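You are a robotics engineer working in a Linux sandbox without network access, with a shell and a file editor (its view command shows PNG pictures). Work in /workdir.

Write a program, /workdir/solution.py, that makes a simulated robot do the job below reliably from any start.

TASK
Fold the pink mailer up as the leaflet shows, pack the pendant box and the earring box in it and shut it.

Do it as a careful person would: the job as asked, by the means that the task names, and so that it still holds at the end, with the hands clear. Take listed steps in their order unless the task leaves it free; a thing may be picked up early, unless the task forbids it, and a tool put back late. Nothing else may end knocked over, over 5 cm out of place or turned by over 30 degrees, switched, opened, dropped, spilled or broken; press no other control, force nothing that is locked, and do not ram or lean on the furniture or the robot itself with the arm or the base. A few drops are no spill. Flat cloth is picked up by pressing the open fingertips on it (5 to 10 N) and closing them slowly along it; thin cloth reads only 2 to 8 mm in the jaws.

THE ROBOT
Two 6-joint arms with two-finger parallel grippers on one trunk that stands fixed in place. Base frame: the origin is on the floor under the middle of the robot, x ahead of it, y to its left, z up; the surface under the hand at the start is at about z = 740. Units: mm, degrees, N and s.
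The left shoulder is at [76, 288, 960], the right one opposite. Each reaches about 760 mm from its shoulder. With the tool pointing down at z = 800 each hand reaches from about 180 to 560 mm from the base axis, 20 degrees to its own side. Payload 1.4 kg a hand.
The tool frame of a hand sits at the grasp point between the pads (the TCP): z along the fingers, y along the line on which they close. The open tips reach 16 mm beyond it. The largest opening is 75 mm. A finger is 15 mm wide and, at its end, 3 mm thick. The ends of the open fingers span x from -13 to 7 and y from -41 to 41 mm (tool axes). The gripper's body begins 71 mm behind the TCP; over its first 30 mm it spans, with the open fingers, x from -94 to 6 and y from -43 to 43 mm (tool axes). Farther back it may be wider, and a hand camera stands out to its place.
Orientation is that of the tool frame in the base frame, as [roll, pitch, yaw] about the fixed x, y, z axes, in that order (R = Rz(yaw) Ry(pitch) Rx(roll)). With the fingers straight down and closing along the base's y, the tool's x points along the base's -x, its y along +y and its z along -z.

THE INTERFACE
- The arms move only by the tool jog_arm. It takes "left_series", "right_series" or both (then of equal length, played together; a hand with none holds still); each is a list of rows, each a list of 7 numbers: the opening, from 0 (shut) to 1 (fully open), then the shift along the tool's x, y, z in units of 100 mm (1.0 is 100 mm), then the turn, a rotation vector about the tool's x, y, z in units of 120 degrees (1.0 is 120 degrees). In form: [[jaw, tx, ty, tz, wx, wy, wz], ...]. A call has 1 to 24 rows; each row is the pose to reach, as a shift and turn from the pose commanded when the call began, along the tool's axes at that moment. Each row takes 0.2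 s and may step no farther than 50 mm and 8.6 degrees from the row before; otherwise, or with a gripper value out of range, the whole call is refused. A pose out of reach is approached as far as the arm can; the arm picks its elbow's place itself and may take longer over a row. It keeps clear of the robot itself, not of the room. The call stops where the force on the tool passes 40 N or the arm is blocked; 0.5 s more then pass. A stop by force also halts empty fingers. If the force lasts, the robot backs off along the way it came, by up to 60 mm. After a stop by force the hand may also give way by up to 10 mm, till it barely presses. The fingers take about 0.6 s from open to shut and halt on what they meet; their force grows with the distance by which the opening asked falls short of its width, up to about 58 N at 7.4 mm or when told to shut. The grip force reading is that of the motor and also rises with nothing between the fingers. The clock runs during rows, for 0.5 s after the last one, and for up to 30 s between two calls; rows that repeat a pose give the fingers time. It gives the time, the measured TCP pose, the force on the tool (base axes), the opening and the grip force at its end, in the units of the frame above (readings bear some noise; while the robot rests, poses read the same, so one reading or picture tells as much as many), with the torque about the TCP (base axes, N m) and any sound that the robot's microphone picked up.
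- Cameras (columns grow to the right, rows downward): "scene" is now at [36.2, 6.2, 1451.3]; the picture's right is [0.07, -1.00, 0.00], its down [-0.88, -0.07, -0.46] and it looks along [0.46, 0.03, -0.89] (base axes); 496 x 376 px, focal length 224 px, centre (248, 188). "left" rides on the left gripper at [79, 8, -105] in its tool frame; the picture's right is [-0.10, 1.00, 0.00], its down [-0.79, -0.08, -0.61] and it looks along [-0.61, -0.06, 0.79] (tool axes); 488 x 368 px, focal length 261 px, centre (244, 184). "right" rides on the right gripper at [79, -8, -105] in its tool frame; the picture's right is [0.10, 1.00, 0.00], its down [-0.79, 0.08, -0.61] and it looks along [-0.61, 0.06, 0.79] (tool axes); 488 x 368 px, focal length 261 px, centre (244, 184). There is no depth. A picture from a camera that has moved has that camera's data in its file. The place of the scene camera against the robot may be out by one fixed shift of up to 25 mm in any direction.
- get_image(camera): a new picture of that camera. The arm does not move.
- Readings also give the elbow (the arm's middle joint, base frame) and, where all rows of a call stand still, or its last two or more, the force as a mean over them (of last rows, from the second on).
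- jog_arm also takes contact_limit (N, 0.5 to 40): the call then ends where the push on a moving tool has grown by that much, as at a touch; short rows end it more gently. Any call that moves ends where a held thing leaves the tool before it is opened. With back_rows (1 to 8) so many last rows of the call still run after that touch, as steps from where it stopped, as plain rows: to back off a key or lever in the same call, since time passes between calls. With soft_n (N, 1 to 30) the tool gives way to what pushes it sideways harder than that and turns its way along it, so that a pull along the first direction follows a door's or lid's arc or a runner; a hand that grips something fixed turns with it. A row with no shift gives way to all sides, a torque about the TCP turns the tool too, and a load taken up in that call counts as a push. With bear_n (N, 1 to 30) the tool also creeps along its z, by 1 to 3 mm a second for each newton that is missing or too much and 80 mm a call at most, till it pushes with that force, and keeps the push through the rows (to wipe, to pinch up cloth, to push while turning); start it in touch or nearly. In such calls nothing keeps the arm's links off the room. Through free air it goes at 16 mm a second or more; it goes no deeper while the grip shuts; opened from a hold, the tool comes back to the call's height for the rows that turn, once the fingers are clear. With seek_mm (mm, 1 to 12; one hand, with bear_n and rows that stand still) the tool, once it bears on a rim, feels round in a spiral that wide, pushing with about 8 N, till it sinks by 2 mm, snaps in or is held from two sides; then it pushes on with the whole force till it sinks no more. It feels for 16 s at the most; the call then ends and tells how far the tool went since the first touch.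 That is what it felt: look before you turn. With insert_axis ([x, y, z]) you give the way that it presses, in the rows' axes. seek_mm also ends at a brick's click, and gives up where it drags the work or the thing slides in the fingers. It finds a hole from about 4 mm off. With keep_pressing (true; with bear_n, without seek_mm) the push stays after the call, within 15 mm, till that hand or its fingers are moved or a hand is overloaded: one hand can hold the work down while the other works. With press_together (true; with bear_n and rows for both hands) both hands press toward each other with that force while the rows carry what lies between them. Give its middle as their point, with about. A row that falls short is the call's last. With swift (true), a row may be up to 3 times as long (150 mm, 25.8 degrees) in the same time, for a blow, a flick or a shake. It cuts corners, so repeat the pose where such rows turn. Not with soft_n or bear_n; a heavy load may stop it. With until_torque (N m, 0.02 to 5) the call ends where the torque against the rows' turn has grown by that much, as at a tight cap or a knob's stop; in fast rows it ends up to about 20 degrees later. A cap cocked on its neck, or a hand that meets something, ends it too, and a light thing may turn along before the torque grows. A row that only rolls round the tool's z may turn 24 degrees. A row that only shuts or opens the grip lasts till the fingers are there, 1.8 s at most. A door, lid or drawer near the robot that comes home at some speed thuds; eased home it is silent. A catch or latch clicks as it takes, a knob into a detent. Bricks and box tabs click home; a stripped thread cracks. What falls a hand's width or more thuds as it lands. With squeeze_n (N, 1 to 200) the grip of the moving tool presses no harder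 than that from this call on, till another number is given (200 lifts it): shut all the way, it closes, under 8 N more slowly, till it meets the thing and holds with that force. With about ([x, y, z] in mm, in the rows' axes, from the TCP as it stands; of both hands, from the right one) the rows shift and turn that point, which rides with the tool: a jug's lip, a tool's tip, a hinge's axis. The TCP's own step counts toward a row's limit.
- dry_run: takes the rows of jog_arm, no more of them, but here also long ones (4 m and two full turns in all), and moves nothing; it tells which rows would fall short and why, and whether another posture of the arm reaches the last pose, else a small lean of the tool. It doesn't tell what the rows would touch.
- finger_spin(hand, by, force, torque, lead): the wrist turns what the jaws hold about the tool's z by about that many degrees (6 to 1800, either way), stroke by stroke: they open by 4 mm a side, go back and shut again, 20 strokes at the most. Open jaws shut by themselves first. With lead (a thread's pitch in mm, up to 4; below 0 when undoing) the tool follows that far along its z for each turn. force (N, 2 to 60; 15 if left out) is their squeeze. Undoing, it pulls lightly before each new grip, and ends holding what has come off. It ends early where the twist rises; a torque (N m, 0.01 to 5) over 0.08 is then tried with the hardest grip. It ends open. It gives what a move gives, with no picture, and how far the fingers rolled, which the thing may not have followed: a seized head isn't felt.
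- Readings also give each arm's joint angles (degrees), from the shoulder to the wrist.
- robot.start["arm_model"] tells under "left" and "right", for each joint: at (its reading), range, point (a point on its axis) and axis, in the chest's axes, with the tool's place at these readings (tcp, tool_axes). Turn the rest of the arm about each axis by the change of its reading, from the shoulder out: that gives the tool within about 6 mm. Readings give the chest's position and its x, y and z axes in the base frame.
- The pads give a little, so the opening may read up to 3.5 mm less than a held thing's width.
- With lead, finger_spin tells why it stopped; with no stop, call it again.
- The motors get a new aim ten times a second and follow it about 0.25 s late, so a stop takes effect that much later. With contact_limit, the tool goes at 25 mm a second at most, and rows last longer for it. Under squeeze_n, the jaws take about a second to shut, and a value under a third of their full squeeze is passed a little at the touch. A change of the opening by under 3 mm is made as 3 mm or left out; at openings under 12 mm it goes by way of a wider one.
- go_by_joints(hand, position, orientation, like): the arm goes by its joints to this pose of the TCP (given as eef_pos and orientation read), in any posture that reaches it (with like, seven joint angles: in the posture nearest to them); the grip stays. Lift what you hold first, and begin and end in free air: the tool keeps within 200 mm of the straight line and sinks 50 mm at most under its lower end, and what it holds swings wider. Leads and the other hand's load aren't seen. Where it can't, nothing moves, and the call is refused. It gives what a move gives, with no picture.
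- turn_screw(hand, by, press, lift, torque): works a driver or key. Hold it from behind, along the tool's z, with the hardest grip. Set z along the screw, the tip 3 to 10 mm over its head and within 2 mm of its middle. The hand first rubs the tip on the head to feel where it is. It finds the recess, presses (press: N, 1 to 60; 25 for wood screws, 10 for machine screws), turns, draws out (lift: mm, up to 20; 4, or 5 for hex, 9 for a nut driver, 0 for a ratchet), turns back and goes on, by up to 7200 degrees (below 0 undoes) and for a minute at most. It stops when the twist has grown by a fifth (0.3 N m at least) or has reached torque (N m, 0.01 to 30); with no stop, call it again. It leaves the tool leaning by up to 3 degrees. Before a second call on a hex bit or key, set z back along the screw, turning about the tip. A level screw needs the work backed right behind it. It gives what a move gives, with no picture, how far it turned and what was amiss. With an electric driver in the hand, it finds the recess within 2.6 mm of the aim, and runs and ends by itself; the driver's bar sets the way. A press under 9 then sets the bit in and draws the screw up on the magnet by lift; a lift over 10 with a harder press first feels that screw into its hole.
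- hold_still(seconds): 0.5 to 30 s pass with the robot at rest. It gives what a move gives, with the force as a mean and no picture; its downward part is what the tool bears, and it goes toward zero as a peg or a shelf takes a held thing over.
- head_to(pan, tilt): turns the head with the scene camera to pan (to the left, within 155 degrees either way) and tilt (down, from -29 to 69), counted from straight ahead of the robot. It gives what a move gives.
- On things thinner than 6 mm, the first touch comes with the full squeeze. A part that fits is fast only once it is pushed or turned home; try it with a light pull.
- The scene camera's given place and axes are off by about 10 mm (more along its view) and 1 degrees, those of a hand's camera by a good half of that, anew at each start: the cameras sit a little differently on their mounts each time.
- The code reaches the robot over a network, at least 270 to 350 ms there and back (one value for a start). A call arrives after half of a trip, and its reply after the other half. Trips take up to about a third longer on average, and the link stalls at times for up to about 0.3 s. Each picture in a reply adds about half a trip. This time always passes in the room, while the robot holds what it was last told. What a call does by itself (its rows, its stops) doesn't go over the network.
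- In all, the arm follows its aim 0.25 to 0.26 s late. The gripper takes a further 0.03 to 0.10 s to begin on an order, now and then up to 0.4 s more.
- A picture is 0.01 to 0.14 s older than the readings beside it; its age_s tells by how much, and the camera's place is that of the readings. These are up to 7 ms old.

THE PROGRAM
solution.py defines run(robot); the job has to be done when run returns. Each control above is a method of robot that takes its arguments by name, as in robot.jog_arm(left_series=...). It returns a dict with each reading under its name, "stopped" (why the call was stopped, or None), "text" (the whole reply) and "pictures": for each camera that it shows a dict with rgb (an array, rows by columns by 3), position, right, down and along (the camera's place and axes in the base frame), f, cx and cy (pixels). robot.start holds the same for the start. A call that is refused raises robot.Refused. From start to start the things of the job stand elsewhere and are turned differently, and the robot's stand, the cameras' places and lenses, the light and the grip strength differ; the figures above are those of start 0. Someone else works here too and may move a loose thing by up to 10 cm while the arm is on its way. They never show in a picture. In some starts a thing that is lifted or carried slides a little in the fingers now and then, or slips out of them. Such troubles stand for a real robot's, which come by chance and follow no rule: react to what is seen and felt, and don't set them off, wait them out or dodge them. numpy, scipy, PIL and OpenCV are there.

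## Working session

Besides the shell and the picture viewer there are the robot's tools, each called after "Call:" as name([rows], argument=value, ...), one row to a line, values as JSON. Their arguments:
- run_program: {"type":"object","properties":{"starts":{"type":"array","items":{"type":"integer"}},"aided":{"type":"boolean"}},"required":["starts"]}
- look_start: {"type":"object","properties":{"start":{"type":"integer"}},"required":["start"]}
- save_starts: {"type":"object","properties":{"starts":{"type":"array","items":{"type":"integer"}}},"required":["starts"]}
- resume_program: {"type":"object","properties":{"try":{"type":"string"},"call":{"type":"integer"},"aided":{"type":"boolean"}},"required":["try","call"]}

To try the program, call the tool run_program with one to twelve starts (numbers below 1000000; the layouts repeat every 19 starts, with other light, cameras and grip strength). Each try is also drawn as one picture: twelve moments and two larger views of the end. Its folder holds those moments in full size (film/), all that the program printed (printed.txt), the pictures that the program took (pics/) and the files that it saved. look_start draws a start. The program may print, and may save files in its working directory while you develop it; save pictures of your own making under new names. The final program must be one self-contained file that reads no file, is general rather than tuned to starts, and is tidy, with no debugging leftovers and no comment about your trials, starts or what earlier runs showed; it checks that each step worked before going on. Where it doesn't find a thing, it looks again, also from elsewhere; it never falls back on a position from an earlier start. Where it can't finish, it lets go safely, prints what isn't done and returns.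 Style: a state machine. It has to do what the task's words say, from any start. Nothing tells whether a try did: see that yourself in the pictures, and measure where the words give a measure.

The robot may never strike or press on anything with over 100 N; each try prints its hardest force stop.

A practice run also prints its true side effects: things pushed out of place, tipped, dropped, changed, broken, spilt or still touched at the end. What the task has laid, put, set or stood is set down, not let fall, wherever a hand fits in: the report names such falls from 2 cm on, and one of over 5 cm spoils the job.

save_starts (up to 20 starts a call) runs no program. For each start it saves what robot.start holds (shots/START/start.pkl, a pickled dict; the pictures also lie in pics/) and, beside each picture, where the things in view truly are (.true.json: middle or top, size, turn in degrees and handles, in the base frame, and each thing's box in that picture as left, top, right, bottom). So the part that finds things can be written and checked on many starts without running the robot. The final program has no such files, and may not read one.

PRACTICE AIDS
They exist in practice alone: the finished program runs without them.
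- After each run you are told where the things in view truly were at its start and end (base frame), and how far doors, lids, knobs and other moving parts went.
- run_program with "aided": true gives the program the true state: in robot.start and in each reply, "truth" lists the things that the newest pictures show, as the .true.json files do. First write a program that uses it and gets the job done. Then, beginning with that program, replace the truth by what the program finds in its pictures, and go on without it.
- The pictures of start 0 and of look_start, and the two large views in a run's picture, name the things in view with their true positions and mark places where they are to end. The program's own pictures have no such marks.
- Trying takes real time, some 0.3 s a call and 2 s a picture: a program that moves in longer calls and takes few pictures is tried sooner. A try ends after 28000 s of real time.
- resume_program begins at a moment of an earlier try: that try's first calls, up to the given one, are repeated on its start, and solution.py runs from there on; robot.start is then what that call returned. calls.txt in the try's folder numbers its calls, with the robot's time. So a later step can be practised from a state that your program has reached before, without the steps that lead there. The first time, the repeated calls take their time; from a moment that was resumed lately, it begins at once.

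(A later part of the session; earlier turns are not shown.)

```bash
cd /workdir; ls; ls src dev; wc -l src/*; cat src/k_job.py
```

```text
__pycache__
dev
old
pics
runs
shots
solution.py
src
start0
v
dev:
bundle.py
c4.py
cal4.py
d1.py
dbg.py
design.py
e1.py
e2.py
e3.py
e4.py
e5.py
ed.py
err.py
fake.py
fing.py
flatfit.py
harness.py
j1.py
j2.py
kin.py
last.sh
ld.py
lg.py
lib0.py
lib1.py
lib2.py
map.py
map2.py
mis.py
mk.py
mk.sh
mont.py
o.sh
pics.py
rect.py
runs
s.sh
shots
t1.py
t10.py
t11.py
t12.py
t2.py
t3.py
t4.py
t5.py
t6.py
t7.py
t8.py
t9.py
tab.py
top.py
top2.py
top3.py
tr.sh
trace.txt
trk.py
v
vt.py
x1.py
x10.py
x2.py
x3.py
x4.py
x5.py
x6.py
x7.py
x8.py
x9.py
xlib.py
y1.py

src:
a_geom.py
b_arm.py
c_mailer.py
d_sight.py
e_motion.py
f_watch.py
g_strokes.py
h_holds.py
i_folds.py
j_pack.py
k_job.py
z_run.py
   102 src/a_geom.py
   216 src/b_arm.py
   122 src/c_mailer.py
   368 src/d_sight.py
   238 src/e_motion.py
   242 src/f_watch.py
   150 src/g_strokes.py
   174 src/h_holds.py
   262 src/i_folds.py
   118 src/j_pack.py
   266 src/k_job.py
     2 src/z_run.py
  2260 total
# ---------------------------------------------------------------- the state machine

MOST_ATTEMPTS = 5


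@dataclass
class Station:
    """A part of the table where the arms reach a group of folds well."""
    name: str
    x: tuple             # the least and the best distance ahead
    y: tuple             # the best and the most distance to the left
    depth: float         # the least distance from the table's edge
    room: float          # the least gap to the board and the boxes
    reach: float = 1e3   # the most distance from FAR_REACH

    def cost(self, x, y, front_edge):
        beyond = [self.x[0] - x, y - self.y[1], front_edge + self.depth - x, np.hypot(x - FAR_REACH[0], y - FAR_REACH[1]) - self.reach]
        return ((x - self.x[1]) / 25) ** 2 + ((y - self.y[0]) / 60) ** 2 + sum((np.maximum(b, 0) / 4) ** 2 for b in beyond)


FAR_REACH = (30, -60)  # the right hand lifts the front wall only while the mailer is near enough to this point
NEAR = Station("the back wall", (285, 310), (190, 260), 85, 30)
FAR = Station("the front wall", (360, 385), (190, 250), 108, 30, 450)
RIGHT = Station("the right wall", (365, 385), (190, 250), 80, 45)
LEFT = Station("the left wall", (360, 380), (110, 135), 75, 25)
LAST = Station("the lid", (415, 425), (110, 160), 80, 25)


@dataclass
class State:
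    name: str
    hand: str                                    # the hand that acts
    act: Callable
    outcome: dict = field(default_factory=dict)  # how the creases that it changes should stand afterwards
    alone: bool = False                          # the other hand has to let go first
    checked: bool = True                         # a look follows
    lets_go: bool = True                         # the hand that acts has to let go first


class Job(Packing):
    """Goes from state to state. Which one is due follows from what was last seen and felt, so a failed one recurs."""

    def __init__(self, robot):
        super().__init__(robot)
        self.calibrated = self.creased = self.pressed = self.finished = False
        self.squeezed = set()  # the sides on which the jaws have felt the wall go home
        self.attempts = Counter()
        self.unsure, self.last_hand = None, "left"

    def run(self):
        while state := next(self.agenda(), None):
            self.attempts[state.name] += 1
            if self.attempts[state.name] > MOST_ATTEMPTS:
                return self.give_up(state)
            try:
                self.perform(state)
            except (Trouble, self.robot.Refused) as trouble:
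                self.recover(state, trouble)
        print("The mailer is folded, packed and shut.")

    def perform(self, state):
        if state.checked:
            self.last_hand = state.hand
            self.unsure = {name: (min(angle, self.mailer.folds[name]) - 12, max(angle, self.mailer.folds[name]) + 12)
                           for name, angle in state.outcome.items() if name not in self.fixed}
        if self.calibrated and (state.alone or not self.holding(OTHER[state.hand])):
            self.clear(OTHER[state.hand])
        if state.lets_go:
            self.release(state.hand)
        state.act()
        self.mailer = self.mailer.folded(state.outcome)

    def recover(self, state, trouble):
        """Draws the hands that hold nothing out of the card, and checks where the mailer is."""
        print(f"Could not {state.name}: {trouble}.")
        for hand, arm in self.arms.items():
            with suppress(Trouble, self.robot.Refused):
                if self.mailer and not (self.holding(hand) or arm.load):
                    self.withdraw(hand)
        if self.calibrated:
            self.unsure = self.unsure or {}
            self.relocate()

    def withdraw(self, hand):
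        arm = self.arms[hand]
        if self.room(hand, arm.q[None], arm.opening, self.obstacles(hand))[0] < 12:
            aim = self.now(hand)
            self.move(least=2, **{hand: [aim]})
            self.grip(hand, min(OPEN, arm.opening + 16) if arm.opening > 2 else 0)
            self.move(step=8, **{hand: [aim.drawn_back(45, jaw=arm.jaw).moved(10 * EZ)]})

    def give_up(self, state):
        for step in [self.put_box_back] * bool(self.cargo) + [partial(self.clear, hand) for hand in SIDE]:
            with suppress(Trouble, self.robot.Refused):
                step()
        left = [f"the {name} is not packed" for name in SLOTS if name not in self.packed] + ["the mailer is not shut"]
        print(f"Gave up trying to {state.name}; {', '.join(left)}.")

    # -- which state is due

    def agenda(self):
        """The states that remain, in their order. Only the first is acted on before the list is drawn up anew."""
        if not self.calibrated:
            yield State("survey the table", "left", self.prepare, checked=False)
        if self.unsure is not None:
            hand = OTHER[self.last_hand] if self.holding(self.last_hand) else self.last_hand
            yield State("see how the mailer stands", hand, partial(self.inspect, hand), checked=False)
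        if not self.creased:
            yield from self.end_walls()
        for side in ("right", "left"):
            if not self.latched(side):
                yield from self.side(side)
        if len(self.packed) < len(SLOTS):
            yield from self.boxes()
        if not (self.pressed and self.tucked() and self.mailer.folds["lid"] > 80):
            yield from self.lid()
        if self.holds:
            hand = next(iter(self.holds))
            yield State("let go", hand, partial(self.release, hand), {"lid": 90})
        if not self.finished:
            yield State("stand clear", "left", self.finish, checked=False)

    def end_walls(self):
        folds = self.mailer.folds
        if folds["back wall"] < 52:
            yield from self.placed(NEAR)
            if folds["back wall"] < 28:
                if folds["left lid wing"] < 6:
                    yield State("hook the left lid wing", "left", partial(self.hook, "left", (180, 131.3), 90),
                                {"left lid wing": 11}, True)
                yield State("lift the back wall", "left", self.lift_back_wall,
                            {"back wall": 42, "lid": 0, "left lid wing": 18}, True)
            yield State("push the back wall up", "left", partial(self.push_back_wall, "left", False), {"back wall": 70}, True)
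        if folds["front wall"] < 28:
            yield from self.placed(FAR)
            if folds["right front ear"] < 6:
                yield State("hook the right front ear", "left", partial(self.hook, "left", (-80, -135), -90),
                            {"right front ear": 11}, True)
            yield State("lift the front wall", "right", self.lift_front_wall,
                        {"front wall": 47, "right front ear": 18}, True)
        yield State("crease the back wall", "left", self.crease_back_wall,
                    {"back wall": 90, "lid": 0, "left back ear": -28, "right back ear": -28}, True)

    def side(self, side):
        folds, other = self.mailer.folds, OTHER[side]
        if self.latched(other):
            yield from self.held(other, "wall")
        elif self.holding(other) != "clasp" or folds["front wall"] < 78:
            if folds[f"{side} outer wall"] < 5:
                yield from self.placed(RIGHT)
            yield State("clasp the front wall", other, partial(self.clasp, other), {"front wall": 89}, True)
        if folds[f"{side} outer wall"] < 28:
            if folds[f"{side} lid wing"] > 8:
                yield State(f"open the {side} lid wing", side, partial(self.open_wing, side), {f"{side} lid wing": -5})
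            for ear in ears(side):
                if folds[ear] < 78:
                    yield State(f"fold the {ear} in", side, partial(self.fold_ear, side, ear),
                                {ear: 84, "back wall": folds["back wall"] - 4 * ("back" in ear)})
            if not self.latched(other) and folds["back wall"] < 84:
                yield State("set the back wall upright", side, partial(self.nudge_back_wall, side), {"back wall": 89})
            if self.latched(other):
                yield from self.placed(LEFT)
            yield State(f"raise the {side} wall", side, partial(self.raise_side_wall, side),
                        dict(zip(side_wall(side), (46, 11, 11))))
        yield State(f"roll the {side} wall", side, partial(self.latch, side), dict.fromkeys(side_wall(side), 90))

    def boxes(self):
        if self.cargo:
            yield State(f"put the {self.cargo[1]} in", self.cargo[0], partial(self.put_box, self.cargo[0]), alone=True)
        if not self.packed:
            yield from self.placed(LAST)
        for name in SLOTS:
            if name not in self.packed:
                hand = "left" if name in self.blocks and self.blocks[name].y > self.mailer.y + 90 else "right"
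                yield State(f"pack the {name}", hand, partial(self.take_box, hand, name), {}, True, False)

    def lid(self):
        folds = self.mailer.folds
        if not self.holds:
            yield from self.placed(LAST)
        if not self.tucked() and (folds["tuck flap"] < 50 or folds["right lid wing"] < 83):
            yield from self.held("left", "wall")
            if folds["tuck flap"] < 50:
                yield State("fold the tuck flap", "right", partial(self.fold_tuck_flap, "right"), {"lid": -4, "tuck flap": 57})
            yield State("fold the right lid wing", "right", partial(self.fold_wing, "right"),
                        {"lid": folds["lid"], "right lid wing": 92})
        yield from self.held("right", "rim")
        if not self.tucked():
            if folds["left lid wing"] < 83:
                yield State("fold the left lid wing", "left", partial(self.fold_wing, "left"),
                            {"lid": folds["lid"], "left lid wing": 92})
            if folds["lid"] < 38:
                yield State("lower the lid", "left", partial(self.press_lid, "left", 84, 1.9), {"lid": 46})
            yield State("tuck the flap in", "left", partial(self.tuck_in, "left"), {"lid": 63, "tuck flap": 104})
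        yield State("press the lid shut", "left", self.shut, {"lid": 90, "tuck flap": 90})

    def held(self, hand, kind):
        if self.holding(hand) != kind:
            take = self.take_wall if kind == "wall" else self.take_rim
            yield State(f"hold the {hand} {kind}", hand, partial(take, hand), {}, self.holding(OTHER[hand]) != "clasp", False)

    def placed(self, station):
        name, goal = f"move the mailer to work on {station.name}", self.best_place(station)
        askew = abs(wrap(self.mailer.yaw)) > 5
        if (askew or self.unfit(station, self.mailer) > self.unfit(station, goal) + 4) and self.attempts[name] < MOST_ATTEMPTS:
            sides = [side for side in ("right", "left") if self.latched(side)]
            if sides:
                hand = next((side for side in sides if self.holding(side) == "wall"), sides[-1 if self.mailer.y > 120 else 0])
                yield from self.held(hand, "wall")
                yield State(name, hand, partial(self.drag, hand, goal), alone=True, lets_go=False)
            yield State(name, "left", partial(self.carry, goal), {}, True)

    def unfit(self, station, mailer):
        cramped = max(station.room - self.gap(mailer, SIZES), 0), max(14 - self.gap(mailer, ["leaflet"]), 0)
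        return station.cost(mailer.x, mailer.y, self.front_edge) + sum((lack / 5) ** 2 for lack in cramped)

    def best_place(self, station):
        places = sorted(itertools.product(range(270, 480, 10), range(40, 290, 10)),
                        key=lambda place: station.cost(*place, self.front_edge))
        least, best = np.inf, None
        for place in itertools.takewhile(lambda place: station.cost(*place, self.front_edge) < least, places):
            mailer = Mailer(*place, 0, self.mailer.folds)
            if (unfit := self.unfit(station, mailer)) < least:
                least, best = unfit, mailer
        return best

    def latched(self, side):
        return side in self.squeezed and min(self.mailer.folds[name] for name in side_wall(side)) > 72

    def tucked(self):
        """Left to itself the flap springs far back, so only behind the front wall does it stay bent in."""
        return self.mailer.folds["lid"] > 56 and self.mailer.folds["tuck flap"] > 80

    # -- actions

    def prepare(self):
        self.survey()
        self.calibrate()
        self.calibrated = True

    def inspect(self, hand):
        self.look(hand, self.unsure)
        self.unsure, self.attempts["see how the mailer stands"] = None, 0
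        for side in filter(self.latched, SIDE):
            self.fixed.update(side_wall(side) + ears(side))
        if all(map(self.latched, SIDE)):
            self.fixed.update(("front wall", "back wall"))
        self.mailer = self.mailer.folded(dict.fromkeys(self.fixed, 90))

    def crease_back_wall(self):
        self.push_back_wall("left", True)
        self.creased = True

    def latch(self, side):
        self.roll_side_wall(side)
        self.squeezed.add(side)
        self.unsure = {}

    def shut(self):
        self.pressed = self.press_lid("left", 91, 8) < 4

    def finish(self):
        self.clear(*SIDE)
        self.finished = True
```

```bash
cd /workdir; cat src/i_folds.py
```

```text
# ---------------------------------------------------------------- the folds

class Folds(Holds):
    """The strokes that fold the mailer. Each is done by one hand, while the other holds if need be."""

    # -- getting under the flat card

    def hook(self, hand, edge, azimuth, angle=30, press=20):
        """One fingertip pins the card behind a crease while the other draws the panel's edge up."""
        out, axis, half = heading(azimuth), heading(azimuth + 90), 37.0

        def aim(axes, swing=0, width=half, force=0, share=1.0, jaw=None):
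            way = np.sign(axes[:, 1] @ out)
            pin = corner(axes, -EZ) * EX - way * width * EY
            point, axes = pin + way * width * (1 - share) * EY, turn(-swing * axis) @ axes
            place = vec(*edge, CARD) - 2 * half * out + axes @ (point - pin)
            return Aim(place, axes, 2 * width if jaw is None else jaw, -force * EZ, point)

        ways = list(itertools.product(range(-30, 31, 10), (90, -90)))
        starts = [turn(2.4 * axis) @ turn(tilt * out) @ tool(azimuth + side) for tilt, side in ways]
        axes = self.best(hand, [[aim(axes, swing, force=press) for swing in (0, angle)] for axes in starts],
                         bias=[(tilt / 15) ** 2 for tilt, _ in ways])[0].axes
        feeler = aim(axes, -2, share=-1).moved(2.6 * EZ)
        self.approach(hand, feeler.moved(7 * out + 30 * EZ), feeler.moved(7 * out + 3 * EZ), within=1.2)
        self.move(least=3, **{hand: [feeler.moved(7 * out, force=-2.5 * EZ), feeler.moved(-3 * out, force=-2.5 * (EZ + out))]})
        shift = (self.where(hand, feeler.point) - feeler.place) * [1, 1, 0]
        self.move(least=2, **{hand: [aim(axes, force=force, share=share).moved(shift)
                                     for force, share in ((press / 2, .2), (press, .6))]})
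        width = min(half, (self.grip(hand, 0, 7) or 70) / 2)
        self.move(step=24, **{hand: [aim(axes, swing, width, press, jaw=0).moved(shift) for swing in (0, angle)]})
        self.grip(hand, OPEN)
        self.move(**{hand: [aim(axes, .6 * angle).moved(shift), aim(axes, .5 * angle).moved(shift + 45 * EZ)]})

    def scoop(self, name, edge, depth, axes):
        """Aims that slip one finger under a panel's raised edge, tilt the panel and close on it."""
        jaw, edge, out, folds = 24, vec(*edge, 0), PANELS[name].outward, {name: 40}
        lower = corner(axes, -EZ) * EX - np.sign(axes[2, 1]) * jaw / 2 * EY
        held = self.mailer.folded(folds).place(name, edge - depth * out + CARD / 2 * EZ)
        aim = Aim(edge + 7 * out + FINGER * abs(axes[2, 1]) * EZ, axes, jaw, point=lower)
        return [aim, aim.moved(-13 * out + 1.5 * EZ), Aim(held, axes, jaw, EZ - out, lower, folds),
                Aim(held, axes, CARD + 2, EZ - out, lower * EX, folds)]

    def lift(self, hand, name, edge, depth, wall, grips, force, squeeze, pins):
        """Slips under a hooked panel, grips it and swings it up with its wall.

        The best of the `grips` is taken: a skew at the start, and how far the card turns between the pads after that.
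        """
        options = []
        for skew, twist in grips:
            aims = self.scoop(name, edge, depth, tool(180, 50, 90 * SIDE[hand]) @ turn(skew * EY))
            for angle, share in ((13, 1), (30, 1), (50, 1), (70, 1), (96, 1), (70, 0), (50, 0)):
                folds = {**aims[3].folds, wall: angle, **({"lid": 6} if wall == "back wall" else {})}
                aim = self.riding(aims[3], name, aims[3].folds, folds)
                aims.append(replace(aim, jaw=0, axes=aim.axes @ turn(twist * angle / 90 * EY),
                                    force=share * force * self.mailer.folded(folds).frames[name][0][:, 2]))
            options.append(aims)
        aims = self.best(hand, options, [name])
        self.pin(OTHER[hand], pins, aims[2::2], wall, 100)
        self.approach(hand, aims[0].moved(25 * EZ), aims[0].moved(5 * EZ), within=1.2)
        self.move(least=4, **{hand: [aims[0].moved(-3 * EZ, force=-1.5 * EZ)]})
        shift = (self.where(hand, aims[0].point) - aims[0].place) * EZ
        self.move(least=2, **{hand: [aims[0].moved(shift + 2 * EZ)]})
        self.settle(hand, 1)
        self.move(step=4, least=2, **{hand: [aim.moved(shift) for aim in aims[1:4]]})
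        self.grip(hand, 0, squeeze)
        self.move(step=10, **{hand: aims[4:]})
        self.move(least=3, **{hand: [replace(aims[-1], jaw=40), aims[-1].drawn_back(50, jaw=40)]})

    # -- the back and front walls

    def lift_back_wall(self):
        self.lift("left", "left lid wing", (180, 131.3), 25, "back wall",
                  itertools.product((-35, -25, -15, -5), (30, 45, 60, 75)), 2, 5, list(itertools.product((-45, -30, -15), (-45, -20, 0))))

    def lift_front_wall(self):
        self.lift("right", "right front ear", (-104, -130), 35, "front wall",
                  itertools.product((-10, 0, 10, 20), (-30, -45, -60, -75)), 4, 20, list(itertools.product((-5, 5), (45, 20, 0))))

    def push_back_wall(self, hand, deep):
        """Pushes the back wall and lid over from behind; `deep`, so far that the wall stays upright afterwards."""
        s, start = SIDE[hand], self.mailer.folds["back wall"]

        def mark(angle, folds=None):
            point = np.interp(angle, (63, 75, 95, 115), (170, 150, 128, 109)), np.interp(angle, (63, 95, 115), (65, 42, 25))
            moment = np.interp(angle, (130, 150, 165), (140, 800, 950))
            return self.mark_on("back wall", angle, (point[0], s * point[1]), moment, folds=folds)

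        angles = [*np.linspace(start + 15, 130, max(2, int((135 - start) / 17))), *((145, 158, 168) if deep else (140,))]
        marks = [mark(start).ahead()] + [mark(angle) for angle in angles]
        splayed = {f"{side} back ear": -42 for side in SIDE} if deep else {}
        out = [mark(angle, splayed) for angle in ((135, 112, 100) if deep else (115, 95, 78))]
        aims = self.plan(hand, marks + out[:2] + [out[2].ahead(25)], ["lid", "back wall", f"{hand} lid wing", f"{hand} back ear"])
        aims, out = aims[:-3], aims[-3:]
        self.pin(OTHER[hand], [(x, -s * y) for x, y in ((-10, 143), (10, 143))] + [(0, -s * 180)] * (not deep),
                 aims, "back wall", angles[-1] + 3)
        self.approach(hand, aims[0], within=2.5)
        self.move(step=7, **{hand: aims[1:-2]})
        for _ in range(3):
            self.move(step=5, **{hand: [aims[-2], aims[-1].moved(5 * marks[-1].mailer.frames["back wall"][0][:, 0])]})
            if not deep or (self.where(hand, aims[-1].point) - aims[-1].place)[2] < 5:
                break
            self.move(step=8, **{hand: [aims[-4].pushing(2 * marks[-4].way)]})
        self.move(**{hand: [aim.slack() for aim in aims[-2:-1] + out]})

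    def nudge_back_wall(self, hand):
        """Sets the back wall upright again, so that its ear lies within the side wall."""
        point = (104, SIDE[hand] * 62)
        marks = [self.mark_on("back wall", min(self.mailer.folds["back wall"], 88), point).ahead(12),
                 replace(self.mark_on("back wall", 96, point), force=2.5)]
        self.push(hand, marks, ["back wall", f"{hand} back ear"], 0)

    def fold_ear(self, hand, ear):
        start, point = self.mailer.folds[ear], (75 if "back" in ear else -82, SIDE[hand] * 124)
        angles = np.linspace(start + 15, 166, int((166 - start) / 17))
        marks = [self.mark_on(ear, start, point).ahead()] + [self.mark_on(ear, angle, point, 45) for angle in angles]
        self.push(hand, marks, [ear], np.sum(angles < 92))

    def open_wing(self, hand):
        """Pushes a lid wing back flat, out of the way of the ear and the side wall."""
        wing = f"{hand} lid wing"
        start, point = self.mailer.folds[wing], (182, SIDE[hand] * 120)
        marks = [self.mark_on(wing, angle, point, 70, way=-1) for angle in (start, start - 15, -15, -35, -50)]
        self.push(hand, [marks[0].ahead()] + marks[1:], [wing], 1)

    # -- the side walls

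    def on_side_wall(self, side, x, outer, rolled, radius, lean, out, jaw, force, finger):
        """An aim with the inner face of one finger on the inner wall, `radius` mm from its crease."""
        s, folds = SIDE[side], dict(zip(side_wall(side), (outer, rolled / 2, rolled / 2)))
        axes, shift = self.mailer.folded(folds).frames[f"{side} inner wall"]
        return Aim(shift + axes @ vec(x, s * (INNER_HINGE + radius), 0), turn(-s * out * EX) @ tool(180, lean, 180), jaw,
                   force * axes[:, 2], vec(2, finger * s * jaw / 2, 0), folds)

    def raise_side_wall(self, hand):
        """While the other hand lifts the mailer a little, slips a finger under the side wall, and then raises it."""
        other, options = OTHER[hand], []
        for x, lean in itertools.product((-10, 0), (20, 26, 32, 38)):
            under = self.on_side_wall(hand, x, 0, 0, 46, 0, 52, 44, 0, 1).moved(8 * EZ)
            stages = ((12, 22, 0, 52), (30, 24, .3, 50), (50, 24, .6, 44), (70, 24, 1, 36), (90, 26, 1, 30), (90, 55, 1, 26))
            options.append([under.moved(28 * SIDE[hand] * EY), under]
                           + [self.on_side_wall(hand, x, outer, rolled, 44, share * lean, out, 26, .8, 1)
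                              for outer, rolled, share, out in stages])
        aims = self.best(hand, options, side_wall(hand) + ears(hand))
        self.approach(hand, aims[0].moved(20 * EZ), aims[0])
        held = self.now(other)
        self.move(least=3, **{other: [held, held.moved(22 * EZ)]})
        self.settle(other, 2)
        self.move(step=8, **{hand: aims[1:2]})
        self.move(least=3, **{other: [held, held.pushing(self.holds[other].force)]})
        self.move(step=10, **{hand: aims[2:]})
        self.move(**{hand: [aim.slack() for aim in (aims[-2], aims[-3], aims[-3].drawn_back(45))]})

    def roll_side_wall(self, hand):
        """Rolls the inner wall over the ears between the open jaws, and squeezes its tabs into their slots."""
        s, names, options = SIDE[hand], side_wall(hand), []
        outer, top, inner = (self.mailer.folds[name] for name in names)
        rolled, done = min(top + inner, 50), dict.fromkeys(names, 90)
        stages = ((min(outer, 70) - 12, rolled, 20, 0), (min(outer, 70) + 10, rolled, 20, .8), (90, rolled + 12, 15, 1),
                  (90, 65, 8, 1.7), (90, 90, 0, 2), (90, 112, 0, 2), (90, 135, 0, 2))
        for x, lean in itertools.product((-10, 0, 8), (30, 36, 42)):
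            options.append([self.on_side_wall(hand, x, a, b, 42, lean, out, 74, force, -1) for a, b, out, force in stages]
                           + [Aim(vec(x, s * WALL_MIDDLE, 32), tool(180, lean, 180), 70, point=2 * EX, folds=done)])
        aims = self.best(hand, options, names + ears(hand))
        self.approach(hand, aims[0], within=3)
        self.move(step=8, **{hand: aims[1:5]})
        self.move(step=6, **{hand: aims[5:]})
        self.grip(hand, 0, 16)
        self.grip(hand, 56)
        low = Aim(aims[-1].place * [1, 1, 0] + 12 * EZ, aims[-1].axes, 56)
        self.move(step=5, **{hand: [low.pushing(-3 * EZ)]})
        width = self.grip(hand, 0, 40)
        self.grip(hand, 30 if width < DOUBLE_WALL[1] else 70)
        self.move(**{hand: [low.drawn_back(75, jaw=self.arms[hand].jaw)]})
        if not DOUBLE_WALL[0] < width < DOUBLE_WALL[1]:
            raise Trouble(f"the {hand} inner wall has not gone home")
        top = Aim(vec(0, s * WALL_MIDDLE, WALL_TOP + 1), low.axes, 3, point=corner(low.axes, -EZ) * EX)
        self.move(least=3, **{hand: [top.moved(10 * EZ)]})
        self.settle(hand, 2)
        self.move(least=3, **{hand: [top.pushing(-3 * EZ), top.pushing(-12 * EZ), top, top.moved(15 * EZ)]})

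    # -- the lid

    def fold_tuck_flap(self, hand):
        """Grips the tuck flap from the side, and folds it over while it pulls the lid back against it."""
        s, name, depth, options = SIDE[hand], "tuck flap", 26, []
        axes, shift = self.mailer.frames[name]
        start = np.array([self.mailer.folds["lid"], self.mailer.folds[name]])
        stages = [(*(start + share * ((-33, 138) - start)), 4.5 * min(1, .3 + 1.5 * share))
                  for share in np.linspace(0, 1, 10)[1:]] + [(-20, 95, 1.5), (-10, 58, 0)]
        for skew, flip in itertools.product((0, 8, 16, 24, 32), (1, -1)):
            y, z = flip * EZ, vec(-sin(skew), -s * cos(skew), 0)
            aim = Aim(shift + axes @ vec(TUCK_HINGE + 33, s * (72.8 - depth), CARD / 2),
                      axes @ np.column_stack([np.cross(y, z), y, z]), 30)
            options.append([aim.drawn_back(depth + 20), aim] + [
                replace(self.riding(aim, name, {}, {"lid": lid, name: tuck}), jaw=0,
                        force=-force * self.mailer.folded({"lid": lid}).frames["lid"][0][:, 2]) for lid, tuck, force in stages])
        aims = self.best(hand, options, [name])
        self.approach(hand, aims[0])
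        self.move(step=8, **{hand: aims[1:2]})
        self.grip(hand, 0)
        self.move(**{hand: aims[2:]})
        self.move(least=3, **{hand: [replace(aims[-1], jaw=30), aims[-1].drawn_back(depth + 25, jaw=30)]})

    def fold_wing(self, hand):
        """Folds a lid wing over with one finger, and then pinches it flat on the lid to set its crease."""
        s, wing, options = SIDE[hand], f"{hand} lid wing", []
        start, lid = min(self.mailer.folds[wing], 60), self.mailer.folds["lid"]
        stages = [(start - 28, 0, 0), (start, 0, 0)] + [
            (angle, 1.8 + .4 * (angle > 100), np.interp(angle, (42, 125), (6, -2))) for angle in np.linspace(start + 20, 125, 6)]
        for lean, camera, spin in itertools.product((38, 46, 54, 62, 70, 78), (-90, 90), (0, -15, 15)):
            axes, aims = turn(spin * s * EZ) @ tool(camera, lean, 90 * s), []
            for angle, force, give in stages:
                mark = self.mark_on(wing, angle, (168, s * (WING_HINGE + 40)), folds={"lid": lid + give})
                jaw = 74 if angle < 120 else 66
                point = vec(2, -np.sign(axes[0, 1]) * (jaw / 2 + np.interp(angle, (0, 60, 110), (6, 2, 0))), 0)
                aims.append(Aim(mark.place, axes, jaw, force * mark.way, point))
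            pinch = Aim(self.mailer.place("lid", (166, s * 46, 4)), tool(camera, lean, 90 * s), 50, point=2 * EX)
            options.append(aims + [pinch, replace(pinch, jaw=6)])
        aims = self.best(hand, options, [wing, "lid"])[:-1]
        self.approach(hand, aims[0], within=2.5)
        self.drive(hand, aims[1:6])
        self.drive(hand, aims[6:])
        self.grip(hand, 0, 20)
        self.move(least=2, **{hand: [replace(aims[-1], jaw=0)]})
        self.grip(hand, 66)
        self.move(step=8, **{hand: [aim.slack() for aim in aims[-2:-5:-1] + [aims[-4].drawn_back(50)]]})

    def press_lid(self, hand, angle, force):
        start, point = self.mailer.folds["lid"], (205, SIDE[hand] * 10)
        angles = np.linspace(min(start + 13, angle - 3), angle, 4)
        marks = [self.mark_on("lid", start, point).ahead(12)] + [self.mark_on("lid", a, point, 190) for a in angles]
        return self.push(hand, marks[:-1] + [replace(marks[-1], force=force)], ["lid", "tuck flap"], 1)

    def tuck_in(self, hand):
        """Spans the lid and the tuck flap with the jaws, bends the flap in and lowers it behind the front wall."""
        s, lid, tuck, options = SIDE[hand], self.mailer.folds["lid"], self.mailer.folds["tuck flap"], []
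        level = max(lid + 3, 86 - tuck / 2)
        for camera, lean, y in itertools.product((90, -90), (0, 12, 24, 36), (0, 20 * s)):
            def span(lid, tuck, behind, press, push):
                folds = {"lid": lid, "tuck flap": tuck}
                mailer = self.mailer.folded(folds)
                back, front = mailer.place("lid", (TUCK_HINGE - behind, y, 0)), mailer.place("tuck flap", (TUCK_HINGE + 30, y, 0))
                slope = turn(-atan2(back[2] - front[2], back[0] - front[0]) * EY)
                axes, force = slope @ tool(camera, lean, 90 * s), mailer.frames["lid"][0] @ vec(-push, 0, press)
                return Aim((back + front) / 2, axes, norm(back - front), force, corner(axes, slope @ -EZ) * EX, folds)

            first = span(level, tuck + 5, 44, 1, 0)
            point = first.point - np.sign(first.axes[0, 1]) * first.jaw / 2 * EY
            onto = [replace(first.slack(), place=self.mailer.folded({"lid": a}).place("tuck flap", (TUCK_HINGE + 30, y, 0)),
                            point=point, folds={}) for a in (lid - 12, lid)]
            options.append(onto + [first, span((level + 50) / 2, 88, 37, .5, 2), span(49, 124, 30, 0, 2.5),
                                   span(58, 124, 30, 1.2, 2), span(70, 124, 30, 1.6, 1)])
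        aims = self.best(hand, options, ["lid", "tuck flap"])
        self.approach(hand, aims[0])
        self.move(step=6, **{hand: aims[1:3]})
        self.grip(hand, aims[2].jaw, 15)
        for aim in aims[3:]:
            self.move(step=3, least=5, **{hand: [aim]})
        self.move(least=4, **{hand: [replace(aims[-1], jaw=aims[-1].jaw + 20)]})
        self.move(step=8, **{hand: [aims[-1].slack().drawn_back(45, jaw=aims[-1].jaw + 20)]})
```

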